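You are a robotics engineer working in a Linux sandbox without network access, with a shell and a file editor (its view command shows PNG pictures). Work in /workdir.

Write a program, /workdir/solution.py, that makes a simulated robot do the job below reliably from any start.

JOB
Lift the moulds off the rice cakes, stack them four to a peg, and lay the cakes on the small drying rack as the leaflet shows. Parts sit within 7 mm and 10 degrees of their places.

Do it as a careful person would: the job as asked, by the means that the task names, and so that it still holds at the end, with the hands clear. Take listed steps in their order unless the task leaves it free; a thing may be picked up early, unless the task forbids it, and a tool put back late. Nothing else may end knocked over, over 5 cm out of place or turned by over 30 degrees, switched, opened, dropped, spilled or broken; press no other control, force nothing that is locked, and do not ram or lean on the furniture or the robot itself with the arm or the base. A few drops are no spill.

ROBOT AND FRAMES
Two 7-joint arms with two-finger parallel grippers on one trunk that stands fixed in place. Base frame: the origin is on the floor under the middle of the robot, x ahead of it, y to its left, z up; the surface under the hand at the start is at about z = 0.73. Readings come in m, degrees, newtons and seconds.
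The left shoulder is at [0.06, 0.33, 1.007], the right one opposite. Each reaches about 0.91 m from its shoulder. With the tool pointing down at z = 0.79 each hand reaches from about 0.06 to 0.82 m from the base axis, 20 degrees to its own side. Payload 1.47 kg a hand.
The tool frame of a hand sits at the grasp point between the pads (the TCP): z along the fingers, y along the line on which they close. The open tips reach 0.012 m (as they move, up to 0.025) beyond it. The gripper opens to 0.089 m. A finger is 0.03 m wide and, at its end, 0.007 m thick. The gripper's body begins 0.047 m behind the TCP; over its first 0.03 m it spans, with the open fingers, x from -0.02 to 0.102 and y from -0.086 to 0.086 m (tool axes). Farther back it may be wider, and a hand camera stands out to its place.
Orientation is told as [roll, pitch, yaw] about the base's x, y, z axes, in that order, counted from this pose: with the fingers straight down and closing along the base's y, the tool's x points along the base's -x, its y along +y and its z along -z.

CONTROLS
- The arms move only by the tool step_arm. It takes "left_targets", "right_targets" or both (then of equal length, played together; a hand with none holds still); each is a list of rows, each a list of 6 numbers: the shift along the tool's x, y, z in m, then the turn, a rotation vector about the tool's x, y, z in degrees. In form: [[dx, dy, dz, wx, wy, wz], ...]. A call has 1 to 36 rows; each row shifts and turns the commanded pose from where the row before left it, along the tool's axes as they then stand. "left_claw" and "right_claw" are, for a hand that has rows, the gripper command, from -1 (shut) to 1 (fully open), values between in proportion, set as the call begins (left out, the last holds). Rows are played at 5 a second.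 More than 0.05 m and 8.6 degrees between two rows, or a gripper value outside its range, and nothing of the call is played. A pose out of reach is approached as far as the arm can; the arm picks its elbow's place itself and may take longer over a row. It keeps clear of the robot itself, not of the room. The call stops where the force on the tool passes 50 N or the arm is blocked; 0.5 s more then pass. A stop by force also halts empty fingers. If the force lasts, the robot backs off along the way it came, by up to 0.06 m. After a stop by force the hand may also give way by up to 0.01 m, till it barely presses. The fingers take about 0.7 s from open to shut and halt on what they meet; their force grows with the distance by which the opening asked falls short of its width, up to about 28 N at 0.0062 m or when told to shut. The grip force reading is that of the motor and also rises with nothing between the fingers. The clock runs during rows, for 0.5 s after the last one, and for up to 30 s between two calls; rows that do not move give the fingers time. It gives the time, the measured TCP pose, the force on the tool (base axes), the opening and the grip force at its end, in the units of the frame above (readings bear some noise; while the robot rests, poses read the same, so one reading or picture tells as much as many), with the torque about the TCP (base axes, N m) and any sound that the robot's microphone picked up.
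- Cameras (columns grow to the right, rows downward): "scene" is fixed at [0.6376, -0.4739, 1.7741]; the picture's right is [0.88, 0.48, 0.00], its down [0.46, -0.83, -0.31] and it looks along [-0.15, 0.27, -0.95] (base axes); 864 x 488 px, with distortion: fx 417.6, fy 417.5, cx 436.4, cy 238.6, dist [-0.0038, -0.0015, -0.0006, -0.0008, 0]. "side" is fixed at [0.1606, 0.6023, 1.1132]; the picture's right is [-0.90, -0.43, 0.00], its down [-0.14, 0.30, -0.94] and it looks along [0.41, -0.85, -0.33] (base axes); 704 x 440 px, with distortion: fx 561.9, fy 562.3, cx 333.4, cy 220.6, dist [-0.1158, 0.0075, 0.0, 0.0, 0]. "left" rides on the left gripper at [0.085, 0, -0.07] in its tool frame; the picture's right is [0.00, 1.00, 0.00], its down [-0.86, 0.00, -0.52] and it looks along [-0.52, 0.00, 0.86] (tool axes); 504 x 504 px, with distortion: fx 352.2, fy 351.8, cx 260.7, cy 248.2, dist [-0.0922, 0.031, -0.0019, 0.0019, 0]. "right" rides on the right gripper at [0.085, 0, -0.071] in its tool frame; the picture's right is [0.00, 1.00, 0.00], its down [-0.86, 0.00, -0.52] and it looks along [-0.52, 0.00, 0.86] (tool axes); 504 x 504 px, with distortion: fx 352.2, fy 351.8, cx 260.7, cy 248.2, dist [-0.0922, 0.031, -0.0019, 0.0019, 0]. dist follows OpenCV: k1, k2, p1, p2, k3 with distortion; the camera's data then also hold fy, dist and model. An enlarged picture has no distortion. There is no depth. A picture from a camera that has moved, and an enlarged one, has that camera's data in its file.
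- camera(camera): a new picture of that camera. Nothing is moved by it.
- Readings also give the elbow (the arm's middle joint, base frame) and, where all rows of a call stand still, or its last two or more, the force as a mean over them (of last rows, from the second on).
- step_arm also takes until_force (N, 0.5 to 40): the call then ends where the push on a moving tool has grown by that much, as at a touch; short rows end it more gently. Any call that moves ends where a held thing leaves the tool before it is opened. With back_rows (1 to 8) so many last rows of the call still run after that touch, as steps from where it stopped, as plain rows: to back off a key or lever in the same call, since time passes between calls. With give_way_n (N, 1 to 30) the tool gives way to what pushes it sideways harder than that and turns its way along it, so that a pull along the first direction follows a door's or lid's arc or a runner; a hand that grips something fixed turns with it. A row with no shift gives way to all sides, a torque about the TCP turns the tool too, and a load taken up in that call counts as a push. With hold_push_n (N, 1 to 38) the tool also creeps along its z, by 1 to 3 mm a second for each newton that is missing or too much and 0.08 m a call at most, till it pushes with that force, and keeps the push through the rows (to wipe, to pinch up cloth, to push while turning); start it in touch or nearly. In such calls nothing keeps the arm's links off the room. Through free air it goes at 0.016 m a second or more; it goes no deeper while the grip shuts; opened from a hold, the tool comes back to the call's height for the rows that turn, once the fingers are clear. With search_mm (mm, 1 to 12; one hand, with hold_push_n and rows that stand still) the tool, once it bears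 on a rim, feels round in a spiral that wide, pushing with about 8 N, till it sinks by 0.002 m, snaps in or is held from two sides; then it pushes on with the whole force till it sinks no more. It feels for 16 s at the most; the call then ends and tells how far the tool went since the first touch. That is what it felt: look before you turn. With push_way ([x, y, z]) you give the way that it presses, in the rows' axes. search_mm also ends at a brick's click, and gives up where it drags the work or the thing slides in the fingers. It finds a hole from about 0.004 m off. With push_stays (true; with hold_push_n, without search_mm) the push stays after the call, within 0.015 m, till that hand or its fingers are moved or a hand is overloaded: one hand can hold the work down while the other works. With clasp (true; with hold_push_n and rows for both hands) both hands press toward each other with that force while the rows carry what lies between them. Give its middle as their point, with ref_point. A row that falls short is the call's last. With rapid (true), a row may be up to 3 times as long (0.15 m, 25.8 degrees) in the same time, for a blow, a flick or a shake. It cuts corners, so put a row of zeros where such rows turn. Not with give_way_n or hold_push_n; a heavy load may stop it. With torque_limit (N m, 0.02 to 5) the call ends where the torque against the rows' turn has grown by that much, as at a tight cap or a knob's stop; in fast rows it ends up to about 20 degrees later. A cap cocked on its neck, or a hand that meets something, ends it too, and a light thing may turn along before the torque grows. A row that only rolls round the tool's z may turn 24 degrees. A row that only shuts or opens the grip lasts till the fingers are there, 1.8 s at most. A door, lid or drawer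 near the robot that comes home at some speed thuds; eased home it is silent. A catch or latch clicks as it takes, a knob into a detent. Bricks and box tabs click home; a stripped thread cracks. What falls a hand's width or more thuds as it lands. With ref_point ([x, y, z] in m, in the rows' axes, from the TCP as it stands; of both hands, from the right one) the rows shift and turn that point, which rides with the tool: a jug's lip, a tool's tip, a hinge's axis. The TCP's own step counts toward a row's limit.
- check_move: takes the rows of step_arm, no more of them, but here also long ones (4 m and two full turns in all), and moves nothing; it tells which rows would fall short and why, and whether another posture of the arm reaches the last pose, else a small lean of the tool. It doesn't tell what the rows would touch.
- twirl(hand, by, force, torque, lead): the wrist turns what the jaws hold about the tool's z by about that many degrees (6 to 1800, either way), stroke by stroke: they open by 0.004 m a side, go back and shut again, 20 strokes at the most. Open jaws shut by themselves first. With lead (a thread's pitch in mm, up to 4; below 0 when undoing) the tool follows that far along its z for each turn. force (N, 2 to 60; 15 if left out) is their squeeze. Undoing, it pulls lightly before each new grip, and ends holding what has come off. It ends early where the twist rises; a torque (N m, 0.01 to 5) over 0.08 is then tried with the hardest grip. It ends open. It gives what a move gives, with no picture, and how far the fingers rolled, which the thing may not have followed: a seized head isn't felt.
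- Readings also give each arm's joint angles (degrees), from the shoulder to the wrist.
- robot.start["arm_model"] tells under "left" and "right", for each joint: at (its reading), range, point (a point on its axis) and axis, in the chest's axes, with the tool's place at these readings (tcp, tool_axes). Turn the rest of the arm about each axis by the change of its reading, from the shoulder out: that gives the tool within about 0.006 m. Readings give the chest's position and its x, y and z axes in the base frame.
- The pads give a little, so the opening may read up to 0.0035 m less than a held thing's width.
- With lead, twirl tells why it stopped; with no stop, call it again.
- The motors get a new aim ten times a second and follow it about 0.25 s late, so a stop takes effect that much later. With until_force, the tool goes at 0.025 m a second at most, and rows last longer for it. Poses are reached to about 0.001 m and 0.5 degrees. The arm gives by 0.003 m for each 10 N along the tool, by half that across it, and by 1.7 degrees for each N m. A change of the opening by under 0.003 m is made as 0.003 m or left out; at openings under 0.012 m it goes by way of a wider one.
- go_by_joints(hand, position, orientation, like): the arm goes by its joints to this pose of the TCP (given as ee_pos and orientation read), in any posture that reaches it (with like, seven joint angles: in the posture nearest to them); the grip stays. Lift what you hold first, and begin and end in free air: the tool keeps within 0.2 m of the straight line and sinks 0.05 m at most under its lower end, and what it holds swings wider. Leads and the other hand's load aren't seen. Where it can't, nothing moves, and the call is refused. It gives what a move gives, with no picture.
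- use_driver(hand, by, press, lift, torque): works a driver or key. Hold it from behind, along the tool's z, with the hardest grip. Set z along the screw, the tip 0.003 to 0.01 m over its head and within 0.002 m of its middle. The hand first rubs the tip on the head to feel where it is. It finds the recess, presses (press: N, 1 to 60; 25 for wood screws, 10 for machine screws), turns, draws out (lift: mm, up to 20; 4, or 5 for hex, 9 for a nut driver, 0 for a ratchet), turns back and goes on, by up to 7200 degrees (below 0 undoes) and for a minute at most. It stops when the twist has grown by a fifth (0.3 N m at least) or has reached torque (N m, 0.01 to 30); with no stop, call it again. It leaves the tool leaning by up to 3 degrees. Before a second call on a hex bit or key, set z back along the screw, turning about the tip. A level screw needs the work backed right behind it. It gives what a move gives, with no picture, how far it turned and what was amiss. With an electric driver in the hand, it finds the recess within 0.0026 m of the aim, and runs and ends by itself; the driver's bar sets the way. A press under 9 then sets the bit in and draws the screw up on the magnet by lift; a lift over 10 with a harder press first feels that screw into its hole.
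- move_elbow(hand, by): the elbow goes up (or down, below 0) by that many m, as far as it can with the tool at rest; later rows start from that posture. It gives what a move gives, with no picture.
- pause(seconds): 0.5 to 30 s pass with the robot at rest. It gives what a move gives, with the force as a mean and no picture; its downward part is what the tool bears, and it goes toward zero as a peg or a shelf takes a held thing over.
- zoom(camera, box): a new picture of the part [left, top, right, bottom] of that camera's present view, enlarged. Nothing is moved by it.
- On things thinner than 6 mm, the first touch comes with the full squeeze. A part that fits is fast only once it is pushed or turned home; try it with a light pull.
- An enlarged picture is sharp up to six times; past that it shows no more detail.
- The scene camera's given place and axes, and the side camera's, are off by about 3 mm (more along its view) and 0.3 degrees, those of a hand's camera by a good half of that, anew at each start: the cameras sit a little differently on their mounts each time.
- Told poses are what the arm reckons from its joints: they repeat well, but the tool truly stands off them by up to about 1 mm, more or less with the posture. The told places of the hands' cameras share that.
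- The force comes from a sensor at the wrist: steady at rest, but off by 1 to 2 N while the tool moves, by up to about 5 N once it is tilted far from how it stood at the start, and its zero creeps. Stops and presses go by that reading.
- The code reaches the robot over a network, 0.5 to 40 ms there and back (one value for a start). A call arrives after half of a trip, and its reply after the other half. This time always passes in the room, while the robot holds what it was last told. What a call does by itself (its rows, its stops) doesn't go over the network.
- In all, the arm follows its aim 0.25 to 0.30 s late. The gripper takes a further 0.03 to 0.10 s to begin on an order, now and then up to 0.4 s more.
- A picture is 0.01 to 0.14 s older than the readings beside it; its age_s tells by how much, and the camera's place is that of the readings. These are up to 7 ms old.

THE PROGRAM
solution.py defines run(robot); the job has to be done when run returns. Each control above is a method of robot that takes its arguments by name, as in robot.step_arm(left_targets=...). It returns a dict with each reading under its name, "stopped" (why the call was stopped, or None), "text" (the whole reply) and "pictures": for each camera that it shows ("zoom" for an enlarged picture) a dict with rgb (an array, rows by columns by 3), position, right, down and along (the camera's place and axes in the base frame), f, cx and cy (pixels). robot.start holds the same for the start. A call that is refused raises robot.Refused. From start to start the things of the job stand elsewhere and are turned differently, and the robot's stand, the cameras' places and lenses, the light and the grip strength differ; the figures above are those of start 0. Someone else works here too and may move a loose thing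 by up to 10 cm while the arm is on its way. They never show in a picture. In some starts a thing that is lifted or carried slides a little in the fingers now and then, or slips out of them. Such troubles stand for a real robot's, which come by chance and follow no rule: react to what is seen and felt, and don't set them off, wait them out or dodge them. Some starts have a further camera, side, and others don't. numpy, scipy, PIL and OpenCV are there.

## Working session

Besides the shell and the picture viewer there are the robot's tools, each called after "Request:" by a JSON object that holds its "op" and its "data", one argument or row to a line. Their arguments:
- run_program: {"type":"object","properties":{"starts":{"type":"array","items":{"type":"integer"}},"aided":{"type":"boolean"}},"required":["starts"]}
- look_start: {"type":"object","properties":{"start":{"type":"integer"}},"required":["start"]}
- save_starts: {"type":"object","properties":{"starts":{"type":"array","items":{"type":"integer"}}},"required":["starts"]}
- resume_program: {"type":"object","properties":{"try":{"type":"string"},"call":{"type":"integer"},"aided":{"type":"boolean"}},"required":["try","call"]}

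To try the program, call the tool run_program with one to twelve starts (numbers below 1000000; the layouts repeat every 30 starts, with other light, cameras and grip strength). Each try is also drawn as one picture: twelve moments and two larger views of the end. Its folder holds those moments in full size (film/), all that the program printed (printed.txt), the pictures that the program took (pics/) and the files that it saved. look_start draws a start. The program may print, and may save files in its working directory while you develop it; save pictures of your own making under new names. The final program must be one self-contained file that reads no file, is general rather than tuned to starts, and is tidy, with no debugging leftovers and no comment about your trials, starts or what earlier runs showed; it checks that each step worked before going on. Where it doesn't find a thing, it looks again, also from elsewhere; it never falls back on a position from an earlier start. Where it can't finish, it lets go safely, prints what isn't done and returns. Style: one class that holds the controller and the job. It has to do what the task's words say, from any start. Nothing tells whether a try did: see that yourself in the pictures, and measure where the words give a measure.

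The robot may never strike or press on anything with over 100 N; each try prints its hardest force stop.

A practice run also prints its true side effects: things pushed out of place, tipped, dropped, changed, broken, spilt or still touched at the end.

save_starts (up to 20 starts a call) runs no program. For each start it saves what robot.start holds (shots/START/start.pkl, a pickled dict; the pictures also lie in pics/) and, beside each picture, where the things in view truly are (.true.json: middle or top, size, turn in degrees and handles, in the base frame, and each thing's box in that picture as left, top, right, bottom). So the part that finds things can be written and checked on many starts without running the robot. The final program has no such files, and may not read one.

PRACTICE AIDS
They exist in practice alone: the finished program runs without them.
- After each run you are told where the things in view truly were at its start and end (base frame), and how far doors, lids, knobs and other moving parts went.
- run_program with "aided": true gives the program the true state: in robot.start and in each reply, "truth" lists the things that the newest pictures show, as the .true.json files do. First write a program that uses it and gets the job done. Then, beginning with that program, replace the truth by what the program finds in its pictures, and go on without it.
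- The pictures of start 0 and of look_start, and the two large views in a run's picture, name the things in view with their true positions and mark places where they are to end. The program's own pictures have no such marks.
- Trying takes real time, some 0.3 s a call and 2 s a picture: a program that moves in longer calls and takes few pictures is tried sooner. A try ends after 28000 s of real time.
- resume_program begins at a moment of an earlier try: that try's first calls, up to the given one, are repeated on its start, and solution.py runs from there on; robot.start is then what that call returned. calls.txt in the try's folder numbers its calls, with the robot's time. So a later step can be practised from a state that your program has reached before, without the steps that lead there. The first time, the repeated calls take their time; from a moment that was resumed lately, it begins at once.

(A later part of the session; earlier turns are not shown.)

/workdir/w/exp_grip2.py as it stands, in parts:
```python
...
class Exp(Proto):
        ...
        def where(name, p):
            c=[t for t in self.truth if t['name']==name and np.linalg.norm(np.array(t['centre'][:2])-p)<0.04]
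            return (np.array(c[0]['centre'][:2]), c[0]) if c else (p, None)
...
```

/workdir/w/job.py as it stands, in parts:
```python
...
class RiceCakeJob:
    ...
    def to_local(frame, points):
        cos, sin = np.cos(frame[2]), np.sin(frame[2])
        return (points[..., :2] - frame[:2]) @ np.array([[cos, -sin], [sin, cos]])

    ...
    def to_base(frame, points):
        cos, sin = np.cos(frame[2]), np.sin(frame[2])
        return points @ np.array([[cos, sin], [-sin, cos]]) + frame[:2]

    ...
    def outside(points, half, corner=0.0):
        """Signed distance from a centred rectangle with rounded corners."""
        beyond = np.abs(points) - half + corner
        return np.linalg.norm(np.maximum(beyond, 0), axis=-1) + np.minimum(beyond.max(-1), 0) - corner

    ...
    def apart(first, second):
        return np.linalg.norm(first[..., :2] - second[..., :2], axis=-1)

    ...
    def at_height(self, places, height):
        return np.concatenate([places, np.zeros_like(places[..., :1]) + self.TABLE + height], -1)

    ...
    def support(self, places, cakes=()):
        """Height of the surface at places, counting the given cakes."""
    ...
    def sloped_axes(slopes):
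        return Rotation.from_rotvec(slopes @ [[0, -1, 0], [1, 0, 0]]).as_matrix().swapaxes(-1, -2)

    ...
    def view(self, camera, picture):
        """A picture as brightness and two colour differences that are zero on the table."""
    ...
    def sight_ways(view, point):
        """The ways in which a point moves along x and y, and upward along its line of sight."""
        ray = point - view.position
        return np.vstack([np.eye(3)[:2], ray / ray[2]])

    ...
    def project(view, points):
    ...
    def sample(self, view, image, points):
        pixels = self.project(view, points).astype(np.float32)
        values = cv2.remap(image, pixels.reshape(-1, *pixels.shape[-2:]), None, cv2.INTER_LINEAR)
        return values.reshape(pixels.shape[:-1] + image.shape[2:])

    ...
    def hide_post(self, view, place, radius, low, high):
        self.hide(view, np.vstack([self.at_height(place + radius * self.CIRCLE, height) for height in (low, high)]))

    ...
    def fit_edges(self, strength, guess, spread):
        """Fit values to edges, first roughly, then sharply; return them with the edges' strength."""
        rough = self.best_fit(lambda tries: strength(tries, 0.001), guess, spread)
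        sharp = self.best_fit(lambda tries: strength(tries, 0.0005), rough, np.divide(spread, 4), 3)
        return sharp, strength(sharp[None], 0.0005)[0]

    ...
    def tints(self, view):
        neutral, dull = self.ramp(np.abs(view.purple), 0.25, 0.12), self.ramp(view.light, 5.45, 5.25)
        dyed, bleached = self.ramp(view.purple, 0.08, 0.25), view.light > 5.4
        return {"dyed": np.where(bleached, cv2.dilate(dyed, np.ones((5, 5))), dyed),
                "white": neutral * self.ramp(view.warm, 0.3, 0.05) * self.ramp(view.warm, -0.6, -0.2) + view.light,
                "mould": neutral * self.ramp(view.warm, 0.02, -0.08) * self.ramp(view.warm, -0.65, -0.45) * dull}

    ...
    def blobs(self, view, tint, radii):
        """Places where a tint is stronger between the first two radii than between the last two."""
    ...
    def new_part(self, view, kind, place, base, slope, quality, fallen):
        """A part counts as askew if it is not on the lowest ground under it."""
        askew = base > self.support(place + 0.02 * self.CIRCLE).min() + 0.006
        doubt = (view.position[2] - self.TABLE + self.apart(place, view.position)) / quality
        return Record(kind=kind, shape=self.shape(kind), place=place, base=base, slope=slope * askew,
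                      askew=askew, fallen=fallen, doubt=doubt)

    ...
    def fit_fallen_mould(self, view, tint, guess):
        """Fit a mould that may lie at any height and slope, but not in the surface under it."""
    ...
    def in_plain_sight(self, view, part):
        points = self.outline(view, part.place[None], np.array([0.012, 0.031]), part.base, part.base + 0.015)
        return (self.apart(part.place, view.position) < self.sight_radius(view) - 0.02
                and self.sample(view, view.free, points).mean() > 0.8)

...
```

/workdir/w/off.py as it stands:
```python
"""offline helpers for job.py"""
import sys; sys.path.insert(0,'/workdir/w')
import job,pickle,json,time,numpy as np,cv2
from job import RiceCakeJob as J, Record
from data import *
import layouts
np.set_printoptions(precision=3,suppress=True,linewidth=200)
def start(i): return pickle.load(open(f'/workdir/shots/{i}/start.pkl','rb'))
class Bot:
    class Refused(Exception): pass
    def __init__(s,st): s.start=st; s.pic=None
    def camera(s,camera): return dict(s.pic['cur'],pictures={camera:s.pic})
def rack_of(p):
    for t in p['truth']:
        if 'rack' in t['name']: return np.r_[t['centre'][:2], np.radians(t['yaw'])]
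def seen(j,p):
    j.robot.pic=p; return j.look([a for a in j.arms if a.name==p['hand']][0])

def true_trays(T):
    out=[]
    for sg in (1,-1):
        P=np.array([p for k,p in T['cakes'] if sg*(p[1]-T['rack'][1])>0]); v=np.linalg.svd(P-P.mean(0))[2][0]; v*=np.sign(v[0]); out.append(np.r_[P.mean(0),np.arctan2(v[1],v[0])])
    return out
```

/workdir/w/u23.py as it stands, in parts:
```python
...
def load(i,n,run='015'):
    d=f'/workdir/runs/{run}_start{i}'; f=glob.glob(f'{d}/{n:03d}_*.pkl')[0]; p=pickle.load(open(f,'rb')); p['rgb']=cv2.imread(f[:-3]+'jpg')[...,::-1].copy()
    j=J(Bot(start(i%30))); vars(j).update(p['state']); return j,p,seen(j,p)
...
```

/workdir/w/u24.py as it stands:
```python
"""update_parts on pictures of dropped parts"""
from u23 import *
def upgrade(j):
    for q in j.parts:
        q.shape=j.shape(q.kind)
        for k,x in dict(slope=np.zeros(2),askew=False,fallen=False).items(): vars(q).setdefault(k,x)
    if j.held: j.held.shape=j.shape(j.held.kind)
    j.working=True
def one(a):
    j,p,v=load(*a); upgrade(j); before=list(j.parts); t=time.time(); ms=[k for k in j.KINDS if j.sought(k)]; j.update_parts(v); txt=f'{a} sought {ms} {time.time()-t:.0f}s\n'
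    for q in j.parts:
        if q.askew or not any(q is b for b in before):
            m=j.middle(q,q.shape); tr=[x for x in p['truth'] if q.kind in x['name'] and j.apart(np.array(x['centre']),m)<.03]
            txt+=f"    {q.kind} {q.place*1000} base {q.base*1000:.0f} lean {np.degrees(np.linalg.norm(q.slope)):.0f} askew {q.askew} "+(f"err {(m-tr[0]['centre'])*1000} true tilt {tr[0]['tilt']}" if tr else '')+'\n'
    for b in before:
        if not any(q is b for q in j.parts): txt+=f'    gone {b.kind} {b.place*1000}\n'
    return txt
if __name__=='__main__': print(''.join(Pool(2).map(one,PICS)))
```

View /tmp/a.png

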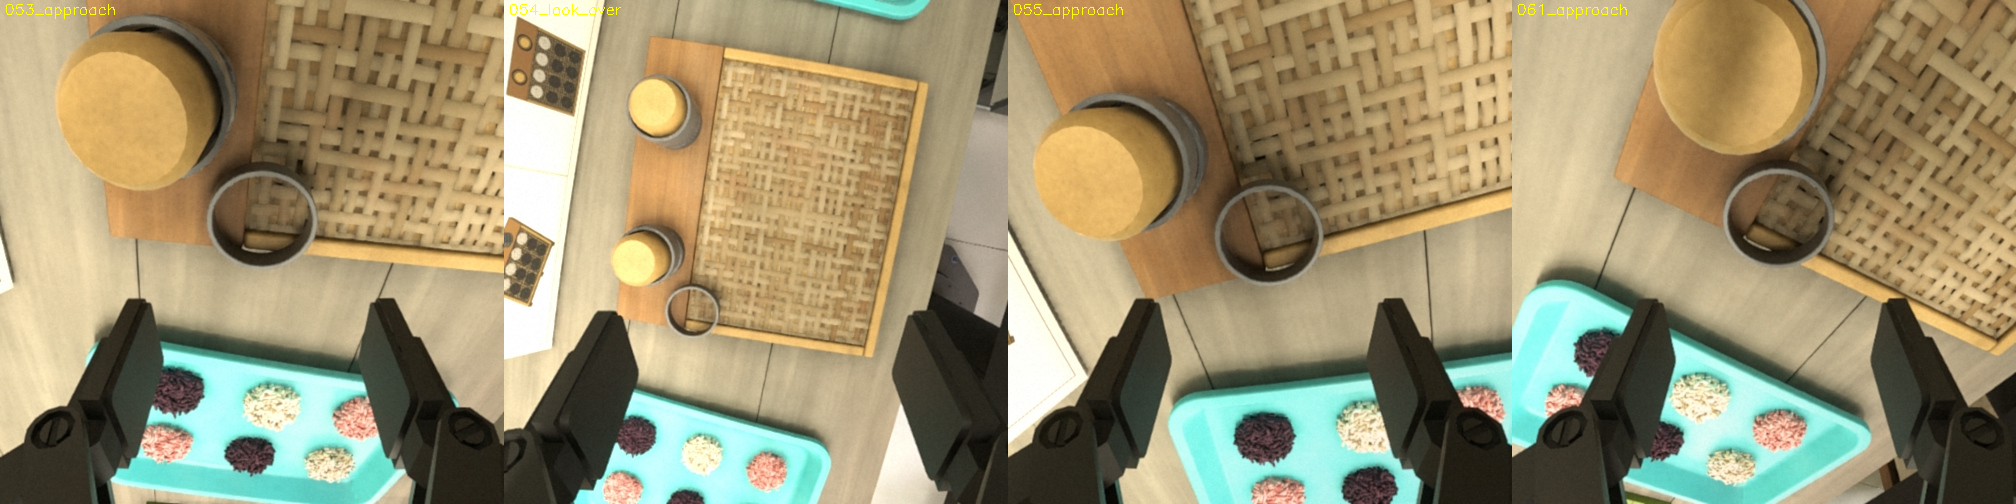

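View /tmp/b.png

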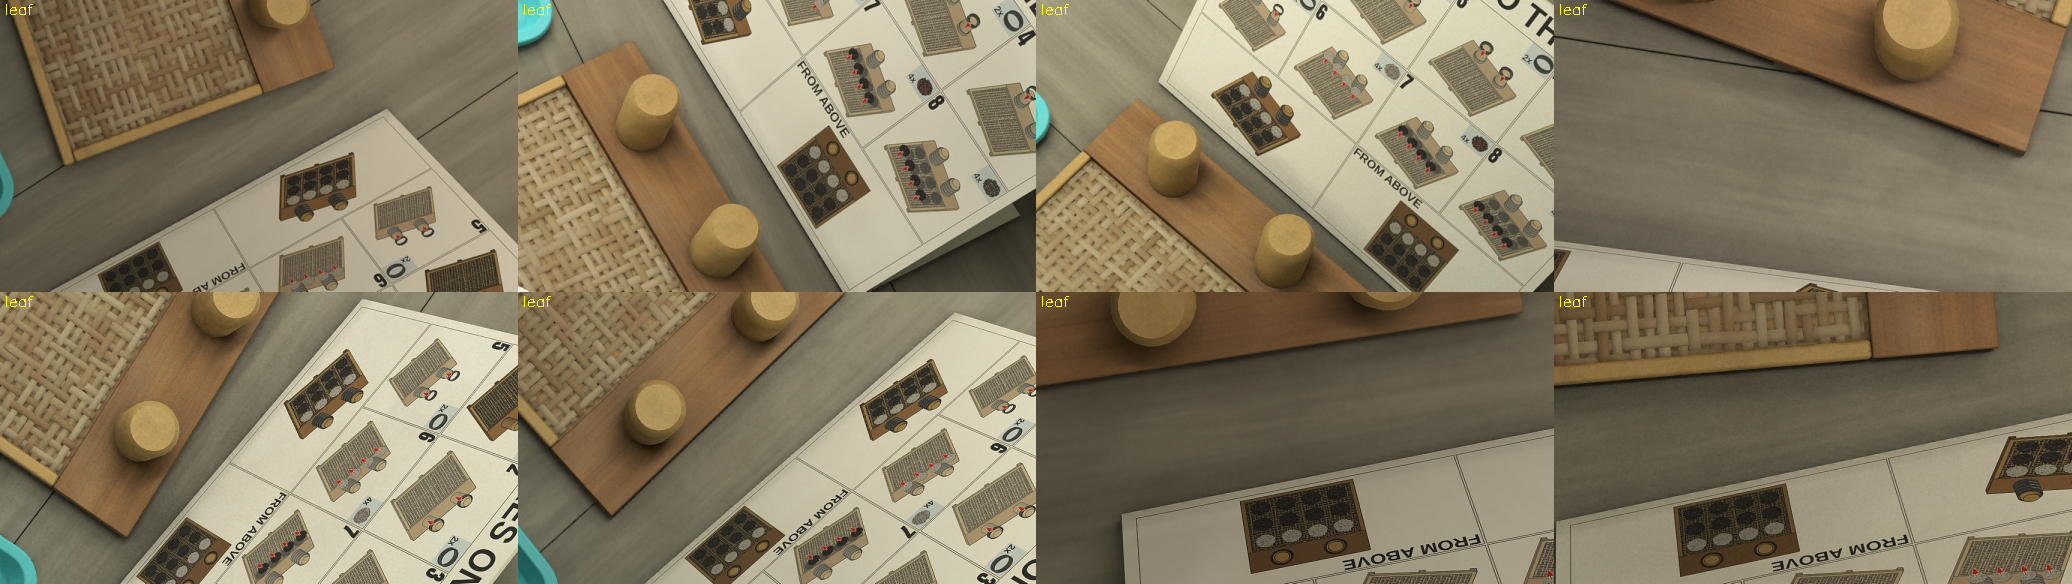

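```bash
cd /workdir/w; cat > u33.py <<'E'
from u24 import *
import sys
def diag(run,i,n):
    j,p,v=load(i,n,run); upgrade(j); T=j.tints(v)['mould']
    for peg in j.to_base(j.rack,j.PEGS): j.hide_post(v,peg,.0315,.018,.092)
    print(run,i,n,[ (q.kind,q.place*1000,q.base*1000,q.fallen,q.askew) for q in j.parts if q.kind=='mould'], j.casts)
    for g in j.blobs(v,T,j.MOULD.bands):
        r=j.fit_fallen_mould(v,T,g)
        print('  blob',g*1000, r and (r.place*1000,r.base*1000,r.slope*100,r.askew))
    return np.hstack([p['rgb'][...,::-1],cv2.cvtColor((T*v.free*255).astype(np.uint8),cv2.COLOR_GRAY2BGR)])
if __name__=='__main__':
    cv2.imwrite('/tmp/a.png',np.vstack([np.hstack([diag('018',15,n) for n in ns]) for ns in ((53,54),(55,61))]))
E
python u33.py
```

```text
018 15 53 [('mould', array([ 568.7, -111. ]), np.float64(20.644852724781003), True, np.True_)] {'scene': [0.2030176707264036, -0.13570722460746765], 'left': [0.24050415709614753, -0.127491834461689], 'right': [0.29547499895095825, -0.1626088124513626]}
  blob [491.3 -25.9] None
018 15 54 [] {'scene': [0.2030176707264036, -0.13570722460746765], 'left': [0.24050415709614753, -0.127491834461689], 'right': [0.29547499895095825, -0.1626088124513626]}
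  blob [ 462.6 -427. ] None
  blob [ 282.6 -391. ] None
  blob [ 282.6 -303. ] None
  blob [ 282.6 -257. ] None
  blob [ 570.6 -105. ] (array([ 569.7, -108.8]), np.float64(20.85000497900269), array([10.3, 22.3]), np.True_)
  blob [448.6  83. ] None
018 15 55 [('mould', array([ 569.7, -108.7]), np.float64(20.77093210765435), True, np.True_)] {'scene': [0.2030176707264036, -0.13570722460746765], 'left': [0.24050415709614753, -0.127491834461689], 'right': [0.29547499895095825, -0.1626088124513626]}
  blob [ 570.1 -105.6] None
018 15 61 [('mould', array([ 569.6, -108.9]), np.float64(20.38492250703228), True, np.True_)] {'scene': [0.2030176707264036, -0.13570722460746765], 'left': [0.24050415709614753, -0.127491834461689], 'right': [0.29547499895095825, -0.1626088124513626]}
  blob [ 564.7 -102.2] None
  blob [634.7  13.8] None
```

View /tmp/a.png

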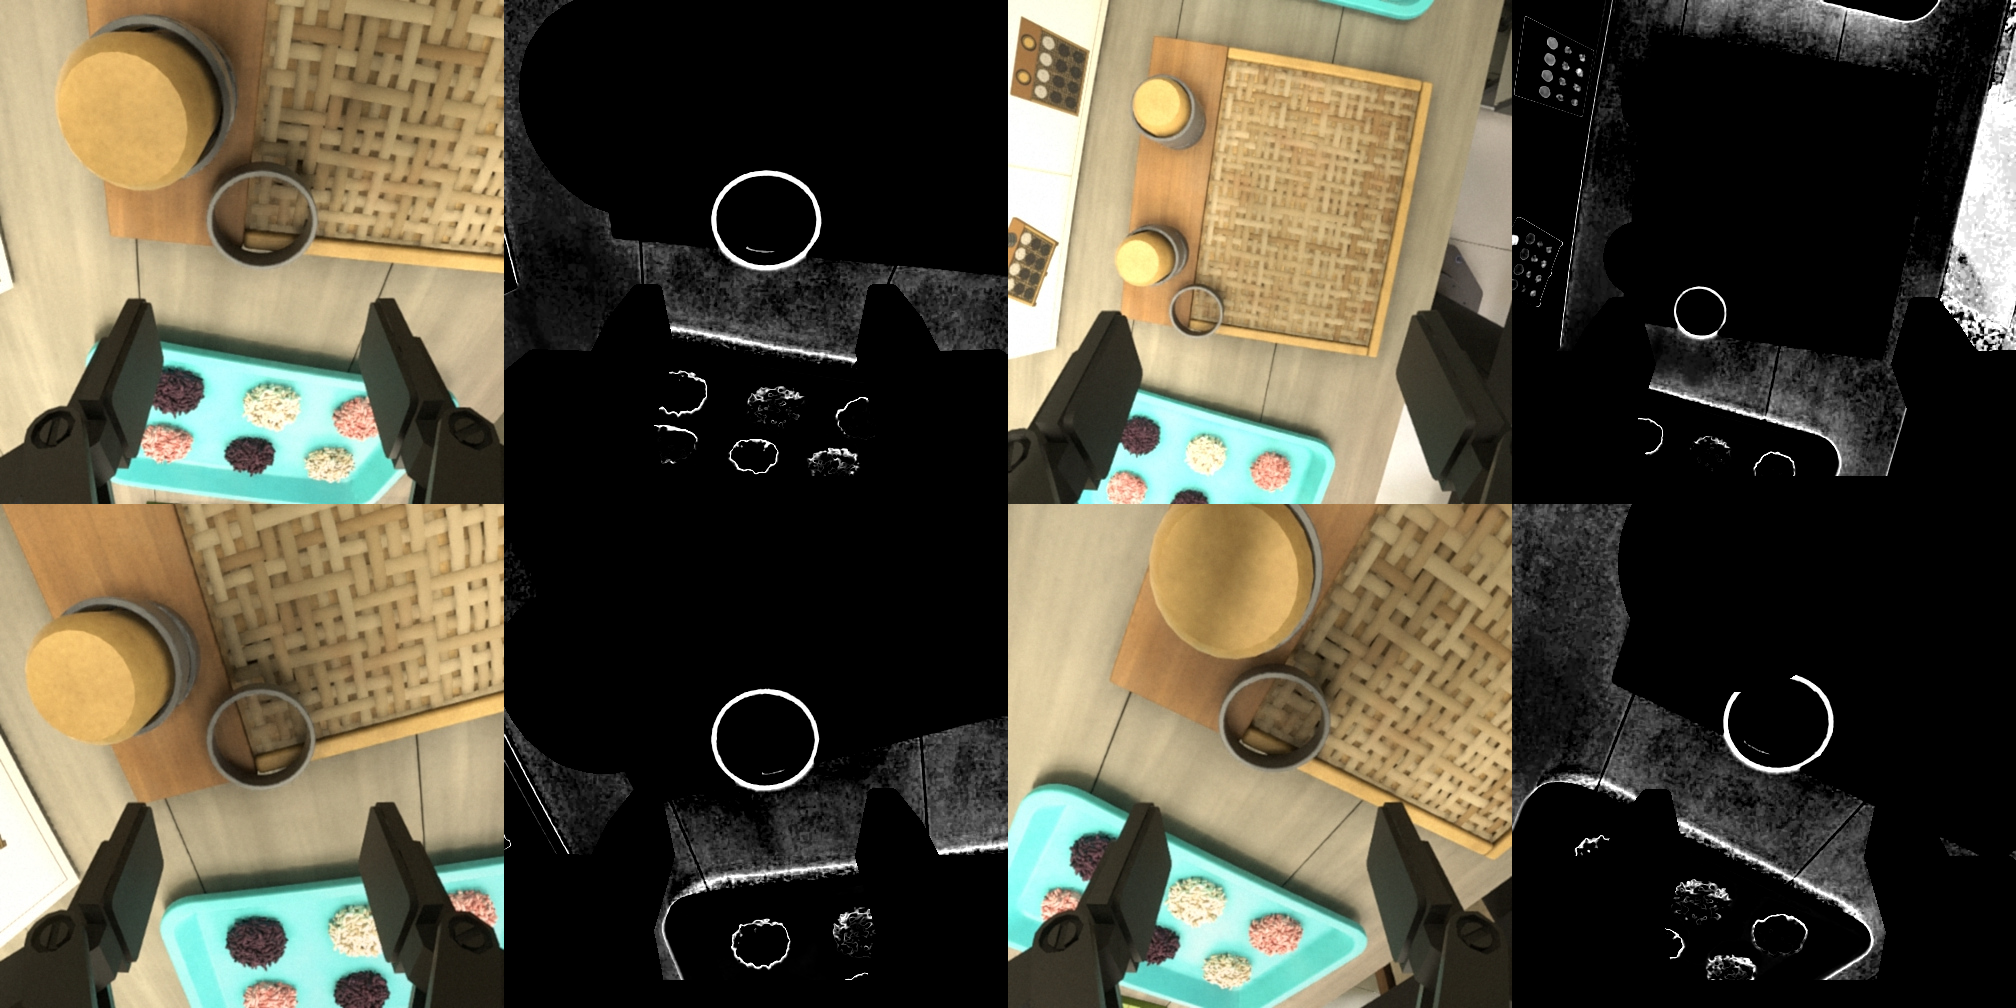

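```bash
cd /workdir/w; cat u30.py | head -30; cat u27.py; cat > u34.py <<'E'
"""colours of rims and walls of loose moulds outside the trays, from truth"""
from u24 import *
import sys,glob
def pics():
    for d in sorted(glob.glob('/workdir/runs/01[578]_start*')):
        run,i=d.split('/')[-1].split('_start'); i=int(i)
        for f in sorted(glob.glob(d+'/*.pkl')):
            p=pickle.load(open(f,'rb')); s=p['state']
            if s['held'] or s['rack'] is None: continue
            j=J.__new__(J); vars(j).update(s)
            for t in p['truth'] or []:
                if 'mould' not in t['name']: continue
                c=np.array(t['centre'])
                if j.apart(j.to_base(j.rack,j.PEGS),c).min()<.02: continue
                if any(j.outside(j.to_local(tr,c),j.TRAY_HALF)<-.035 for tr in j.trays) and c[2]<.744: continue
                if j.apart(c,np.array(p['position']))>0.9*(p['position'][2]-.73): continue
                yield run,i,int(f.split('/')[-1][:3]),t
if __name__=='__main__':
    L=list(pics()); pickle.dump(L,open('fallen.pkl','wb'))
    import collections
    C=collections.Counter((r,i,tuple(np.round(t['centre'],2)),t['tilt']) for r,i,n,t in L)
    for k,c in C.items(): print(k[0],k[1],[float(x) for x in k[2]],k[3],c)
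    print(L[0][3])
E
python u34.py
```

```text
from u24 import *
np.set_printoptions(precision=2)
def sil(j,v,T,middles,axes,gap):
    middles,spokes=middles[:,None],j.CIRCLE@axes[...,:2,:]; up=axes[...,2:,:]*.0075
    facing=((v.position-middles-.0295*spokes)*spokes).sum(-1,keepdims=True)>0
    end=np.where(facing,-up,up); out=[]
    for P,sg in ((middles+end+.0295*spokes,1),(middles-end+.0265*spokes,-1)):
        out.append(sg*((j.sample(v,T,P-gap*spokes)-j.sample(v,T,P+gap*spokes))*j.sample(v,v.free,P)).mean(-1))
    return np.array(out)
def diag(a):
    run,i,n=a; j,p,v=load(i,n,run); upgrade(j); T=j.tints(v)['mould']; R=[]
    for peg in j.to_base(j.rack,j.PEGS): j.hide_post(v,peg,.0315,.018,.092)
    for g in j.blobs(v,T,j.MOULD.bands):
        c=j.at_height(g,.02); ways=j.sight_ways(v,c); out=[]
        def f(P,gap):
            m,A=c+P[:,:3]@ways,j.sloped_axes(P[:,3:]); return j.mould_edges(v,m,A,gap)+sil(j,v,T,m,A,gap+.0005).sum(0)
        for l in [(0,0),*(.5*j.CIRCLE[::10])]:
            b,s=j.fit_edges(f,(0,0,0,*l),(.003,.003,.006,.15,.15)); m=c+b[:3]@ways; A=j.sloped_axes(b[3:])
            so,si=sil(j,v,T,m[None],A[None],.001)[:,0]; low=m-A[2]*.0075+.028*j.CIRCLE@A[:2]
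            out.append((s,s-so-si,so,si,j.sample(v,T,m+.028*j.CIRCLE@A[:2]).mean(),(m[2]-.7375)*1000,(j.support(low)+.73-low[:,2]).max()*1000,*(m[:2]*1000),*b[3:]))
        out.sort(reverse=True); q=j.project(v,j.at_height(g,.02)).astype(int); im=p['rgb'][...,::-1].copy(); o=out[0]
        A=j.sloped_axes(np.array(o[9:])); m=np.r_[o[7],o[8],o[5]+737.5]/1000
        for r in j.project(v,m+A[2]*.0075+.028*j.CIRCLE[::2]@A[:2]): cv2.circle(im,tuple(np.round(r).astype(int)),1,(0,0,255),-1)
        q=np.clip(q,0,503); R.append((a,out,np.pad(im,((60,60),(60,60),(0,0)))[q[1]:q[1]+120,q[0]:q[0]+120].copy()))
    return R
L=[('015',i,n) for i,n in PICS]+[('017',3,n) for n in (32,33,34,36,37,54,55)]+[('017',28,n) for n in (17,18,19,21,25,41,52,55,64,65)]
if __name__=='__main__':
    R=sum(Pool(2).map(diag,L,1),[]); R.sort(key=lambda r:-r[1][0][0]); pickle.dump(R,open('/tmp/sil.pkl','wb')); print(len(R))
"""misses and phantoms of parts_in against the truth, on logged pictures"""
from off import *
import glob
from multiprocessing import Pool
class V(J):
    def sought(s,k): return False
def one(d):
    i=int(d.split('start')[1]); R=[]; st=start(i%30)
    for p in run_pics(d,('transfer','approach','look_over')):
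        n=int(p['file'].split('/')[-1][:3])
        if not p.get('truth') or n<7: continue
        j=V(Bot(st)); vars(j).update(p['state'])
        if j.held: continue
        for q in j.parts: q.shape=j.shape(q.kind); vars(q).update(fallen=False,askew=False,slope=np.zeros(2))
        v=seen(j,p)
        for peg in j.to_base(j.rack,j.PEGS): j.hide_post(v,peg,.0315,.018,.092)
        found=j.parts_in(v)
        for t in p['truth']:
            if 'cake' not in t['name'] or 5<t['tilt']<175: continue
            c=np.array(t['centre']); q=Record(kind=t['name'].split()[0],place=c[:2],base=c[2]-.739)
            if not j.in_plain_sight(v,q) or any(o.kind=='mould' and .008<j.apart(o.place,c)<.05 for o in j.parts): continue
            f=j.twin(q,found); R.append((d[-11:],n,q.kind,None if f is None else (f.place-c[:2])*1000,round(v.position[2]-.73,2),bool(j.on_rack(c))))
        for f in found:
            if f.kind!='mould' and not j.twin(f,j.parts) and not any(f.kind in t['name'] and j.apart(f.place,np.array(t['centre']))<.02 for t in p['truth']) and not j.on_rack(f.place): R.append((d[-11:],n,'new '+f.kind,None,f.place,0))
    return R
if __name__=='__main__':
    D=sorted(f[:-8] for a in sys.argv[1:] for f in glob.glob(f'/workdir/runs/{a}/log.txt'))
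    R=sum(Pool(2).map(one,D,1),[]); print(len(R))
    for k in ('black','pink','white'):
        E=np.array([np.linalg.norm(r[3]) for r in R if r[2]==k and r[3] is not None]); print(k,len(E),np.percentile(E,[50,90,99,100]))
    for r in R:
        if r[3] is None: print(r[0],r[1],r[2],r[4],r[5])
015 22 [0.52, 0.17, 0.76] 5 36
015 22 [0.54, 0.03, 0.76] 0 14
015 22 [0.48, -0.02, 0.76] 19 9
015 22 [0.36, -0.05, 0.75] 0 3
015 25 [0.41, -0.09, 0.76] 171 4
015 25 [0.37, -0.2, 0.75] 5 2
015 25 [0.43, 0.09, 0.75] 19 36
015 25 [0.38, -0.2, 0.75] 0 6
015 26 [0.53, -0.07, 0.75] 155 13
015 26 [0.53, -0.06, 0.75] 155 36
015 28 [0.63, 0.02, 0.74] 180 11
015 29 [0.58, -0.05, 0.75] 156 78
015 29 [0.58, -0.0, 0.76] 8 21
015 29 [0.53, 0.02, 0.76] 38 11
015 29 [0.6, -0.0, 0.76] 12 46
015 29 [0.53, 0.02, 0.76] 39 12
017 27 [0.48, -0.13, 0.76] 8 7
017 28 [0.58, 0.02, 0.75] 38 11
017 28 [0.41, -0.09, 0.75] 0 3
017 28 [0.43, -0.09, 0.75] 0 3
017 28 [0.51, -0.1, 0.75] 0 3
017 29 [0.65, -0.2, 0.74] 180 6
017 3 [0.55, -0.04, 0.76] 43 14
017 3 [0.68, -0.24, 0.76] 180 4
017 3 [0.52, -0.14, 0.75] 0 3
018 10 [0.48, 0.01, 0.75] 20 11
018 10 [0.4, -0.27, 0.75] 0 6
018 12 [0.71, -0.25, 0.76] 180 27
018 12 [0.72, -0.25, 0.76] 180 31
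018 15 [0.57, -0.11, 0.76] 180 37
018 20 [0.49, 0.11, 0.75] 26 3
018 20 [0.44, -0.07, 0.75] 0 3
018 23 [0.49, -0.36, 0.76] 90 44
018 23 [0.38, -0.1, 0.75] 180 5
018 7 [0.55, -0.41, 0.76] 7 13
018 7 [0.47, -0.12, 0.75] 0 3
{'name': 'deep ring mould', 'centre': [0.521, 0.174, 0.761], 'size': [0.059, 0.058, 0.015], 'yaw': -80.0, 'tilt': 5, 'foot_top_z': [0.75, 0.771]}
```

```bash
cd /workdir/w; cat > u35.py <<'E'
"""benchmark of the fallen-mould finder"""
from u24 import *
import collections,sys
L=pickle.load(open('fallen.pkl','rb')); G=collections.defaultdict(list)
for r,i,n,t in L: G[(r,i,tuple(np.round(t['centre'],2)))].append((r,i,n,t))
def choose():
    out=[]
    for k,l in G.items():
        ap=[x for x in l if glob.glob(f'/workdir/runs/{x[0]}_start{x[1]}/{x[2]:03d}_approach.pkl')]
        ap=sorted(ap,key=lambda x:np.linalg.norm(np.array(pickle.load(open(glob.glob(f'/workdir/runs/{x[0]}_start{x[1]}/{x[2]:03d}_approach.pkl')[0],'rb'))['position'])[:2]-x[3]['centre'][:2]))[:3]
        ot=[x for x in l if x not in ap]
        out+=ap+[ot[q] for q in sorted(set(np.linspace(0,len(ot)-1,min(3,len(ot))).astype(int)))]
    return out
def prep(a,cls=None):
    r,i,n,t=a; j,p,v=load(i,n,r); upgrade(j)
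    if cls: j.__class__=cls
    for peg in j.to_base(j.rack,j.PEGS): j.hide_post(v,peg,.0315,.018,.092)
    return j,p,v
if __name__=='__main__':
    I=[];S=[]
    for a in choose():
        j,p,v=prep(a); c=np.array(a[3]['centre']); q=Record(place=c[:2],base=c[2]-.7375)
        if not j.in_plain_sight(v,q): continue
        S.append(a); x=np.clip(j.project(v,c).astype(int),0,503); r=int(352*.045/np.linalg.norm(c-v.position))
        cut=lambda im:cv2.resize(np.pad(im,((r,r),(r,r),(0,0)))[x[1]:x[1]+2*r,x[0]:x[0]+2*r],(80,80),interpolation=cv2.INTER_AREA)
        g=lambda im:cv2.cvtColor(np.clip(im*255,0,255).astype(np.uint8),cv2.COLOR_GRAY2BGR)
        I.append(np.vstack([cut(p['rgb'][...,::-1]),cut(g(j.tints(v)['mould']))]))
    pickle.dump(S,open('bench.pkl','wb')); print(len(S)); I+=[I[0]*0]*(-len(I)%24)
    cv2.imwrite('/tmp/a.png',np.vstack([np.hstack(I[k:k+24]) for k in range(0,len(I),24)]))
E
python u35.py
```

```text
131
```

View /tmp/a.png

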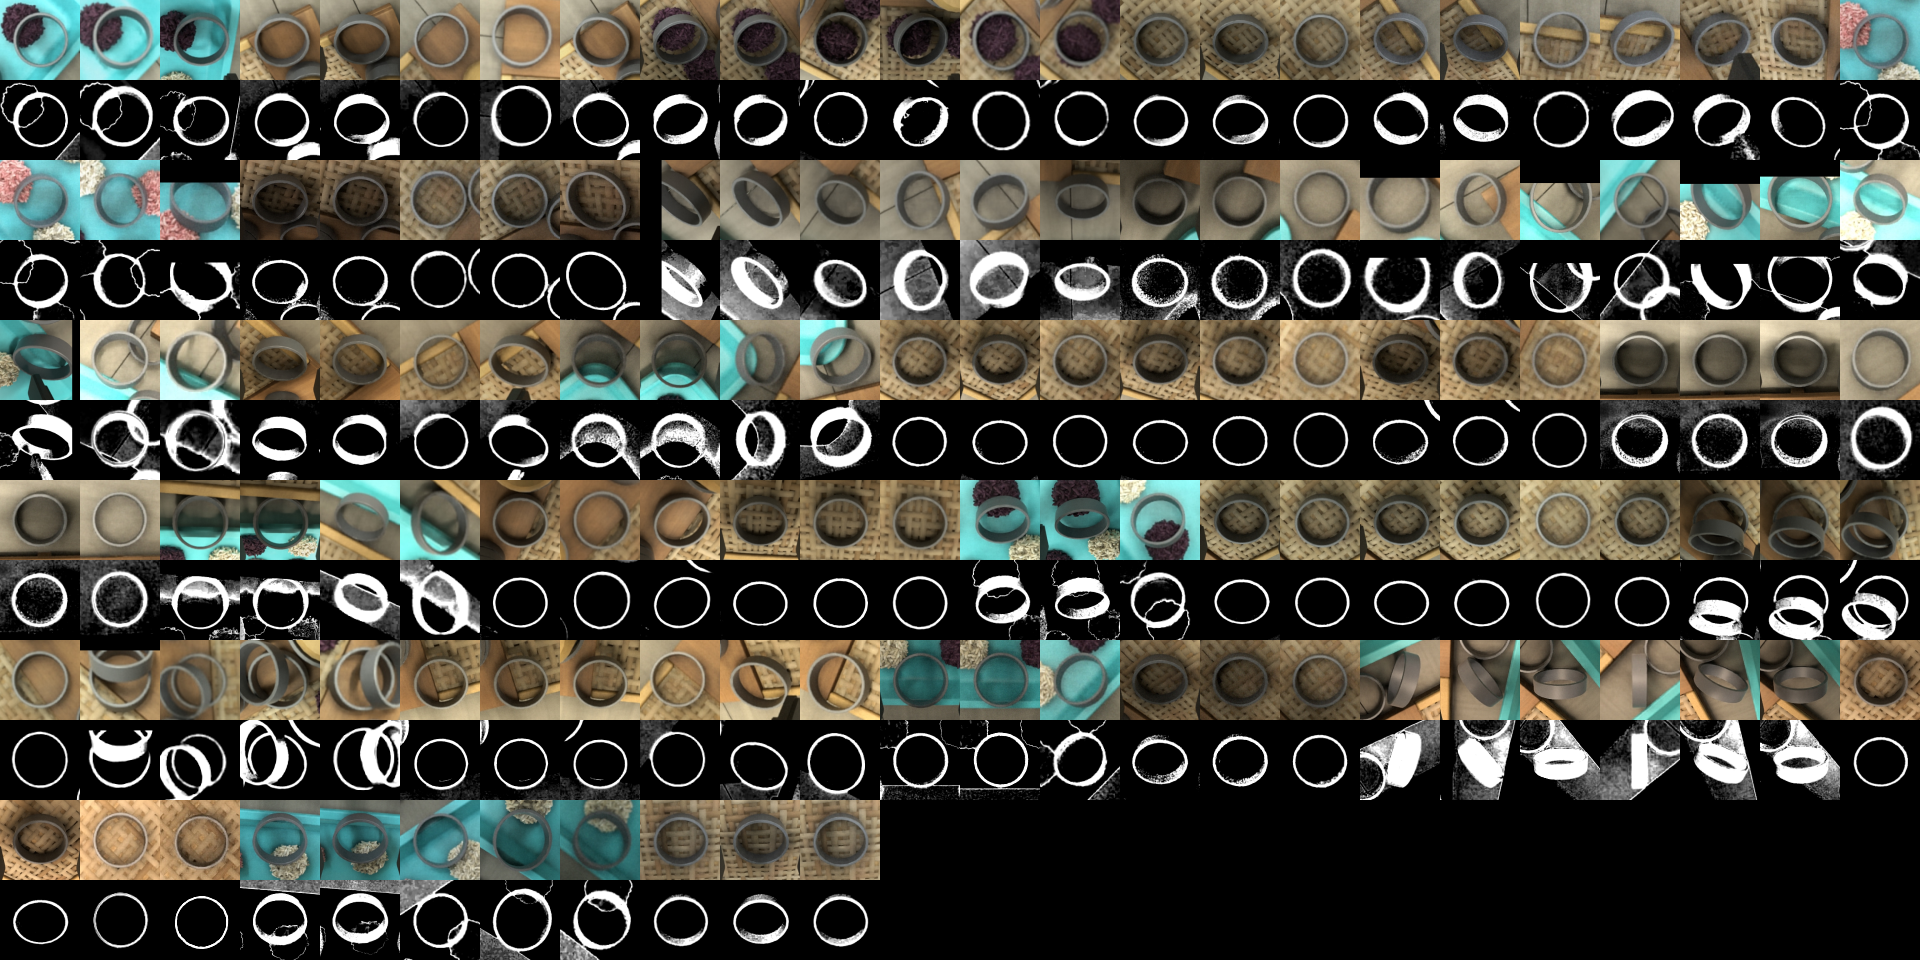

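```bash
cd /workdir/w; cat > u36.py <<'E'
from u35 import *
S=pickle.load(open('bench.pkl','rb'))
class V0(J): pass
class V1(J):
    W=1
    def mould_edges(self, view, middles, axes, gap, tint=None):
        strength=J.mould_edges(self,view,middles,axes,gap)
        if tint is None: return strength
        middles, spokes = middles[:, None], self.CIRCLE @ axes[..., :2, :]
        up = axes[..., 2:, :] * self.MOULD.height / 2
        outer, inner = self.MOULD.radius, self.MOULD.radius - self.MOULD_WALL
        facing = ((view.position - middles - outer * spokes) * spokes).sum(-1, keepdims=True) > 0
        rim=self.sample(view,tint,middles+up+(outer+inner)/2*spokes)
        for radius, side in ((outer, 1), (inner, -1)):
            border = middles + side * np.where(facing, -up, up) + (radius+side*(gap+.0005)) * spokes
            strength += self.W*((rim-self.sample(view,tint,border)) * self.sample(view, view.free, border)).mean(-1)
        return strength
    def fit_fallen_mould(self, view, tint, guess):
        start, half = self.at_height(guess, self.BLOB_HEIGHT), self.MOULD.height / 2
        ways = self.sight_ways(view, start)
        wall = (self.MOULD.radius - self.MOULD_WALL / 2) * self.CIRCLE[::3]
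        def strength(tries, gap):
            middles, axes = start + tries[:, :3] @ ways, self.sloped_axes(tries[:, 3:])
            foot = middles[:, None] - half * axes[:, 2:] + wall @ axes[:, :2]
            sunk = np.clip(self.TABLE + self.support(foot) - foot[..., 2], 0, 0.01).mean(-1)
            return self.mould_edges(view, middles, axes, gap, tint) - 100 * sunk
        best, fit = max((self.fit_edges(strength, (0, 0, 0, *slope), (0.003, 0.003, 0.006, 0.15, 0.15))
                         for slope in ((0, 0), *0.5 * self.CIRCLE[::10])), key=lambda fit: fit[1])
        middle, slope = start + best[:3] @ ways, best[3:]
        A=self.sloped_axes(slope); self.q=fit; self.t=self.sample(view, tint, middle + half*A[2]+wall @ A[:2]).mean()
        part = self.new_part(view, "mould", middle[:2], middle[2] - half - self.TABLE, slope, fit / 3, fallen=True)
        lift = part.base - self.support(part.place)
        if lift < 0 or not part.askew:
            part.place, part.base = part.place - lift * ways[2, :2], part.base - lift
        return part
def one(arg):
    a,name,others=arg; j,p,v=prep(a,globals()[name]); c=np.array(a[3]['centre']); T=j.tints(v)['mould']; j.q=j.t=0
    B=list(j.blobs(v,T,j.MOULD.bands)); c0=c+(.75-c[2])*j.sight_ways(v,c)[2]
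    near=[g for g in B if j.apart(g,c0)<.03]; out=[]
    for g in near:
        r=j.fit_fallen_mould(v,T,g)
        if r: out.append((j.apart(r.place,c)*1000,(r.base+.7375-c[2])*1000,np.degrees(np.linalg.norm(r.slope))-min(a[3]['tilt'],180-a[3]['tilt']),j.q,j.t))
    false=[]
    if others:
        for g in B:
            if not any(j.apart(g,np.array(t['centre']))<.045 for t in p['truth'] if 'mould' in t['name']) and not any(q.kind=='mould' and j.apart(g,q.place)<.04 for q in j.parts):
                if j.fit_fallen_mould(v,T,g): false.append((j.q,j.t,*g))
    return len(near),(min(out) if out else None),false
def bench(name,others=False):
    R=Pool(2).map(one,[(a,name,others and k%3==0) for k,a in enumerate(S)],1); pickle.dump(R,open(f'/tmp/{name}.pkl','wb')); report(name)
def report(name):
    R=pickle.load(open(f'/tmp/{name}.pkl','rb')); K=[k for k,a in enumerate(S) if a[3]['tilt']!=90]
    E=np.array([R[k][1] for k in K if R[k][1]])
    print(name,'n',len(K),'no blob',sum(R[k][0]==0 for k in K),'no fit',sum(R[k][0]>0 and not R[k][1] for k in K),'xy',np.percentile(E[:,0],[50,80,90]),'z',np.percentile(abs(E[:,1]),[50,80,90]),'lean',np.percentile(abs(E[:,2]),[50,80,90]),'good',((E[:,0]<4)&(abs(E[:,1])<5)&(abs(E[:,2])<12)).sum(),'q',np.percentile(E[:,3],[2,5,10,50])*10,'t',np.percentile(E[:,4],[2,5,10,50])*10)
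    F=sorted((f for r in R for f in r[2]),reverse=True); print(' false',len(F),[np.round(f,2).tolist() for f in F[:8]])
if __name__=='__main__':
    for n in sys.argv[1:]: bench(n.rstrip('+'),n.endswith('+'))
E
time python u36.py V0 V1
```

```text
V0 n 125 no blob 2 no fit 32 xy [1.2 2.1 2.6] z [0.8 1.9 2.5] lean [1.2 2.3 5.7] good 84 q [0. 0. 0. 0.] t [0. 0. 0. 0.]
 false 0 []
V1 n 125 no blob 2 no fit 0 xy [1.2 2.2 3. ] z [0.5 1.2 2.5] lean [0.1 1.4 3. ] good 112 q [21.1 23.5 25.7 37.6] t [ 6.5  7.5  8.8 10. ]
 false 0 []
real	7m43.327s
user	15m13.134s
sys	0m1.819s
```

```bash
cd /workdir/w; cat > u37.py <<'E'
from u36 import *
def two(a):
    j,p,v=prep(a,V1); T=j.tints(v)['mould']; out=[]
    for g in list(j.blobs(v,T,j.MOULD.bands)):
        if not any(j.apart(g,np.array(t['centre']))<.045 for t in p['truth'] if 'mould' in t['name']) and not any(q.kind=='mould' and j.apart(g,q.place)<.04 for q in j.parts):
            j.fit_fallen_mould(v,T,g); x=np.clip(j.project(v,j.at_height(g,.02)).astype(int),0,503)
            out.append((j.q,j.t,np.pad(p['rgb'][...,::-1],((60,60),(60,60),(0,0)))[x[1]:x[1]+120,x[0]:x[0]+120].copy()))
    return out
if __name__=='__main__':
    R=sum(Pool(2).map(two,S[::3],1),[]); R.sort(key=lambda r:-r[0]); print(len(R),[(round(r[0],2),round(float(r[1]),2)) for r in R[:32]])
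    I=[r[2] for r in R[:32]]; I+=[I[0]*0]*(-len(I)%16); cv2.imwrite('/tmp/a.png',np.vstack([np.hstack(I[k:k+16]) for k in range(0,len(I),16)]))
    R=pickle.load(open('/tmp/V1.pkl','rb'))
    for k,(a,r) in enumerate(zip(S,R)):
        e=r[1]
        if not e or not(e[0]<4 and abs(e[1])<5 and abs(e[2])<12) or e[3]<2.5: print(k,a[:3],a[3]['tilt'],r[0],e and np.round(e,1))
E
time python u37.py
```

```text
62 [(np.float64(1.86), 0.4), (np.float64(1.73), 0.37), (np.float64(1.71), 0.58), (np.float64(1.63), 0.5), (np.float64(1.59), 0.38), (np.float64(1.54), 0.35), (np.float64(1.42), 0.44), (np.float64(1.41), 0.27), (np.float64(1.4), 0.32), (np.float64(1.38), 0.32), (np.float64(1.33), 0.35), (np.float64(1.32), 0.6), (np.float64(1.32), 0.24), (np.float64(1.28), 0.53), (np.float64(1.27), 0.48), (np.float64(1.25), 0.28), (np.float64(1.24), 0.22), (np.float64(1.18), 0.45), (np.float64(1.11), 0.12), (np.float64(1.09), 0.83), (np.float64(1.09), 0.63), (np.float64(1.08), 0.08), (np.float64(1.08), 0.18), (np.float64(1.05), 0.07), (np.float64(1.03), 0.2), (np.float64(1.01), 0.4), (np.float64(1.0), 0.53), (np.float64(1.0), 0.72), (np.float64(0.99), 0.45), (np.float64(0.98), 0.73), (np.float64(0.97), 0.05), (np.float64(0.96), 0.1)]
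13 ('015', 22, 144) 19 1 [  2.1  -9.5 -19.    3.4   0.9]
26 ('015', 25, 103) 19 1 [0.5 0.2 0.1 2.4 0.6]
32 ('015', 26, 106) 155 2 [5.  5.  0.9 1.6 0.6]
33 ('015', 26, 105) 155 1 [ 1.  -0.2 -0.3  2.5  1. ]
36 ('015', 26, 104) 155 1 [ 0.6 -0.1  0.   2.2  1. ]
41 ('015', 28, 54) 180 1 [2.  0.5 0.  2.1 0.7]
49 ('015', 29, 98) 12 1 [0.8 0.6 1.5 2.3 0.8]
50 ('015', 29, 261) 12 1 [ 1.9 -2.2  5.1  2.3  0.9]
57 ('017', 28, 17) 38 1 [1.9 0.3 0.9 2.4 1. ]
76 ('017', 3, 32) 43 1 [2.5 0.9 2.1 2.2 1. ]
94 ('018', 12, 79) 180 1 [17.4 11.  30.   2.6  1. ]
95 ('018', 12, 85) 180 1 [18.3 11.6 27.6  2.7  1. ]
97 ('018', 12, 62) 180 1 [19.  12.5 26.4  1.4  0.4]
98 ('018', 12, 86) 180 1 [18.3 10.2 27.2  2.4  1. ]
99 ('018', 12, 94) 180 2 [18.8 11.6 26.3  3.   1. ]
101 ('018', 15, 57) 180 1 [ 5.  -4.5  0.   4.   1. ]
102 ('018', 15, 55) 180 1 [ 4.7 -4.5  0.   4.   1. ]
103 ('018', 15, 59) 180 0 None
105 ('018', 15, 109) 180 1 [ 7.5 -4.5  0.   3.4  1. ]
106 ('018', 15, 170) 180 1 [ 5.2 -4.5  0.   4.   1. ]
113 ('018', 23, 62) 90 1 [  4.2   4.9 -61.4   1.4   0.6]
114 ('018', 23, 92) 90 1 [  1.8  15.2 -61.3   1.4   0.6]
115 ('018', 23, 104) 90 1 [  2.4   7.6 -55.7   1.5   0.9]
116 ('018', 23, 32) 90 2 [  8.9  24.5 -66.4   1.1   0.5]
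117 ('018', 23, 75) 90 1 [  6.4   4.8 -48.6   1.6   0.9]
118 ('018', 23, 105) 90 1 [  3.7   4.2 -81.3   1.7   0.9]
126 ('018', 7, 38) 7 0 None
real	1m52.959s
user	3m41.265s
sys	0m0.366s
```

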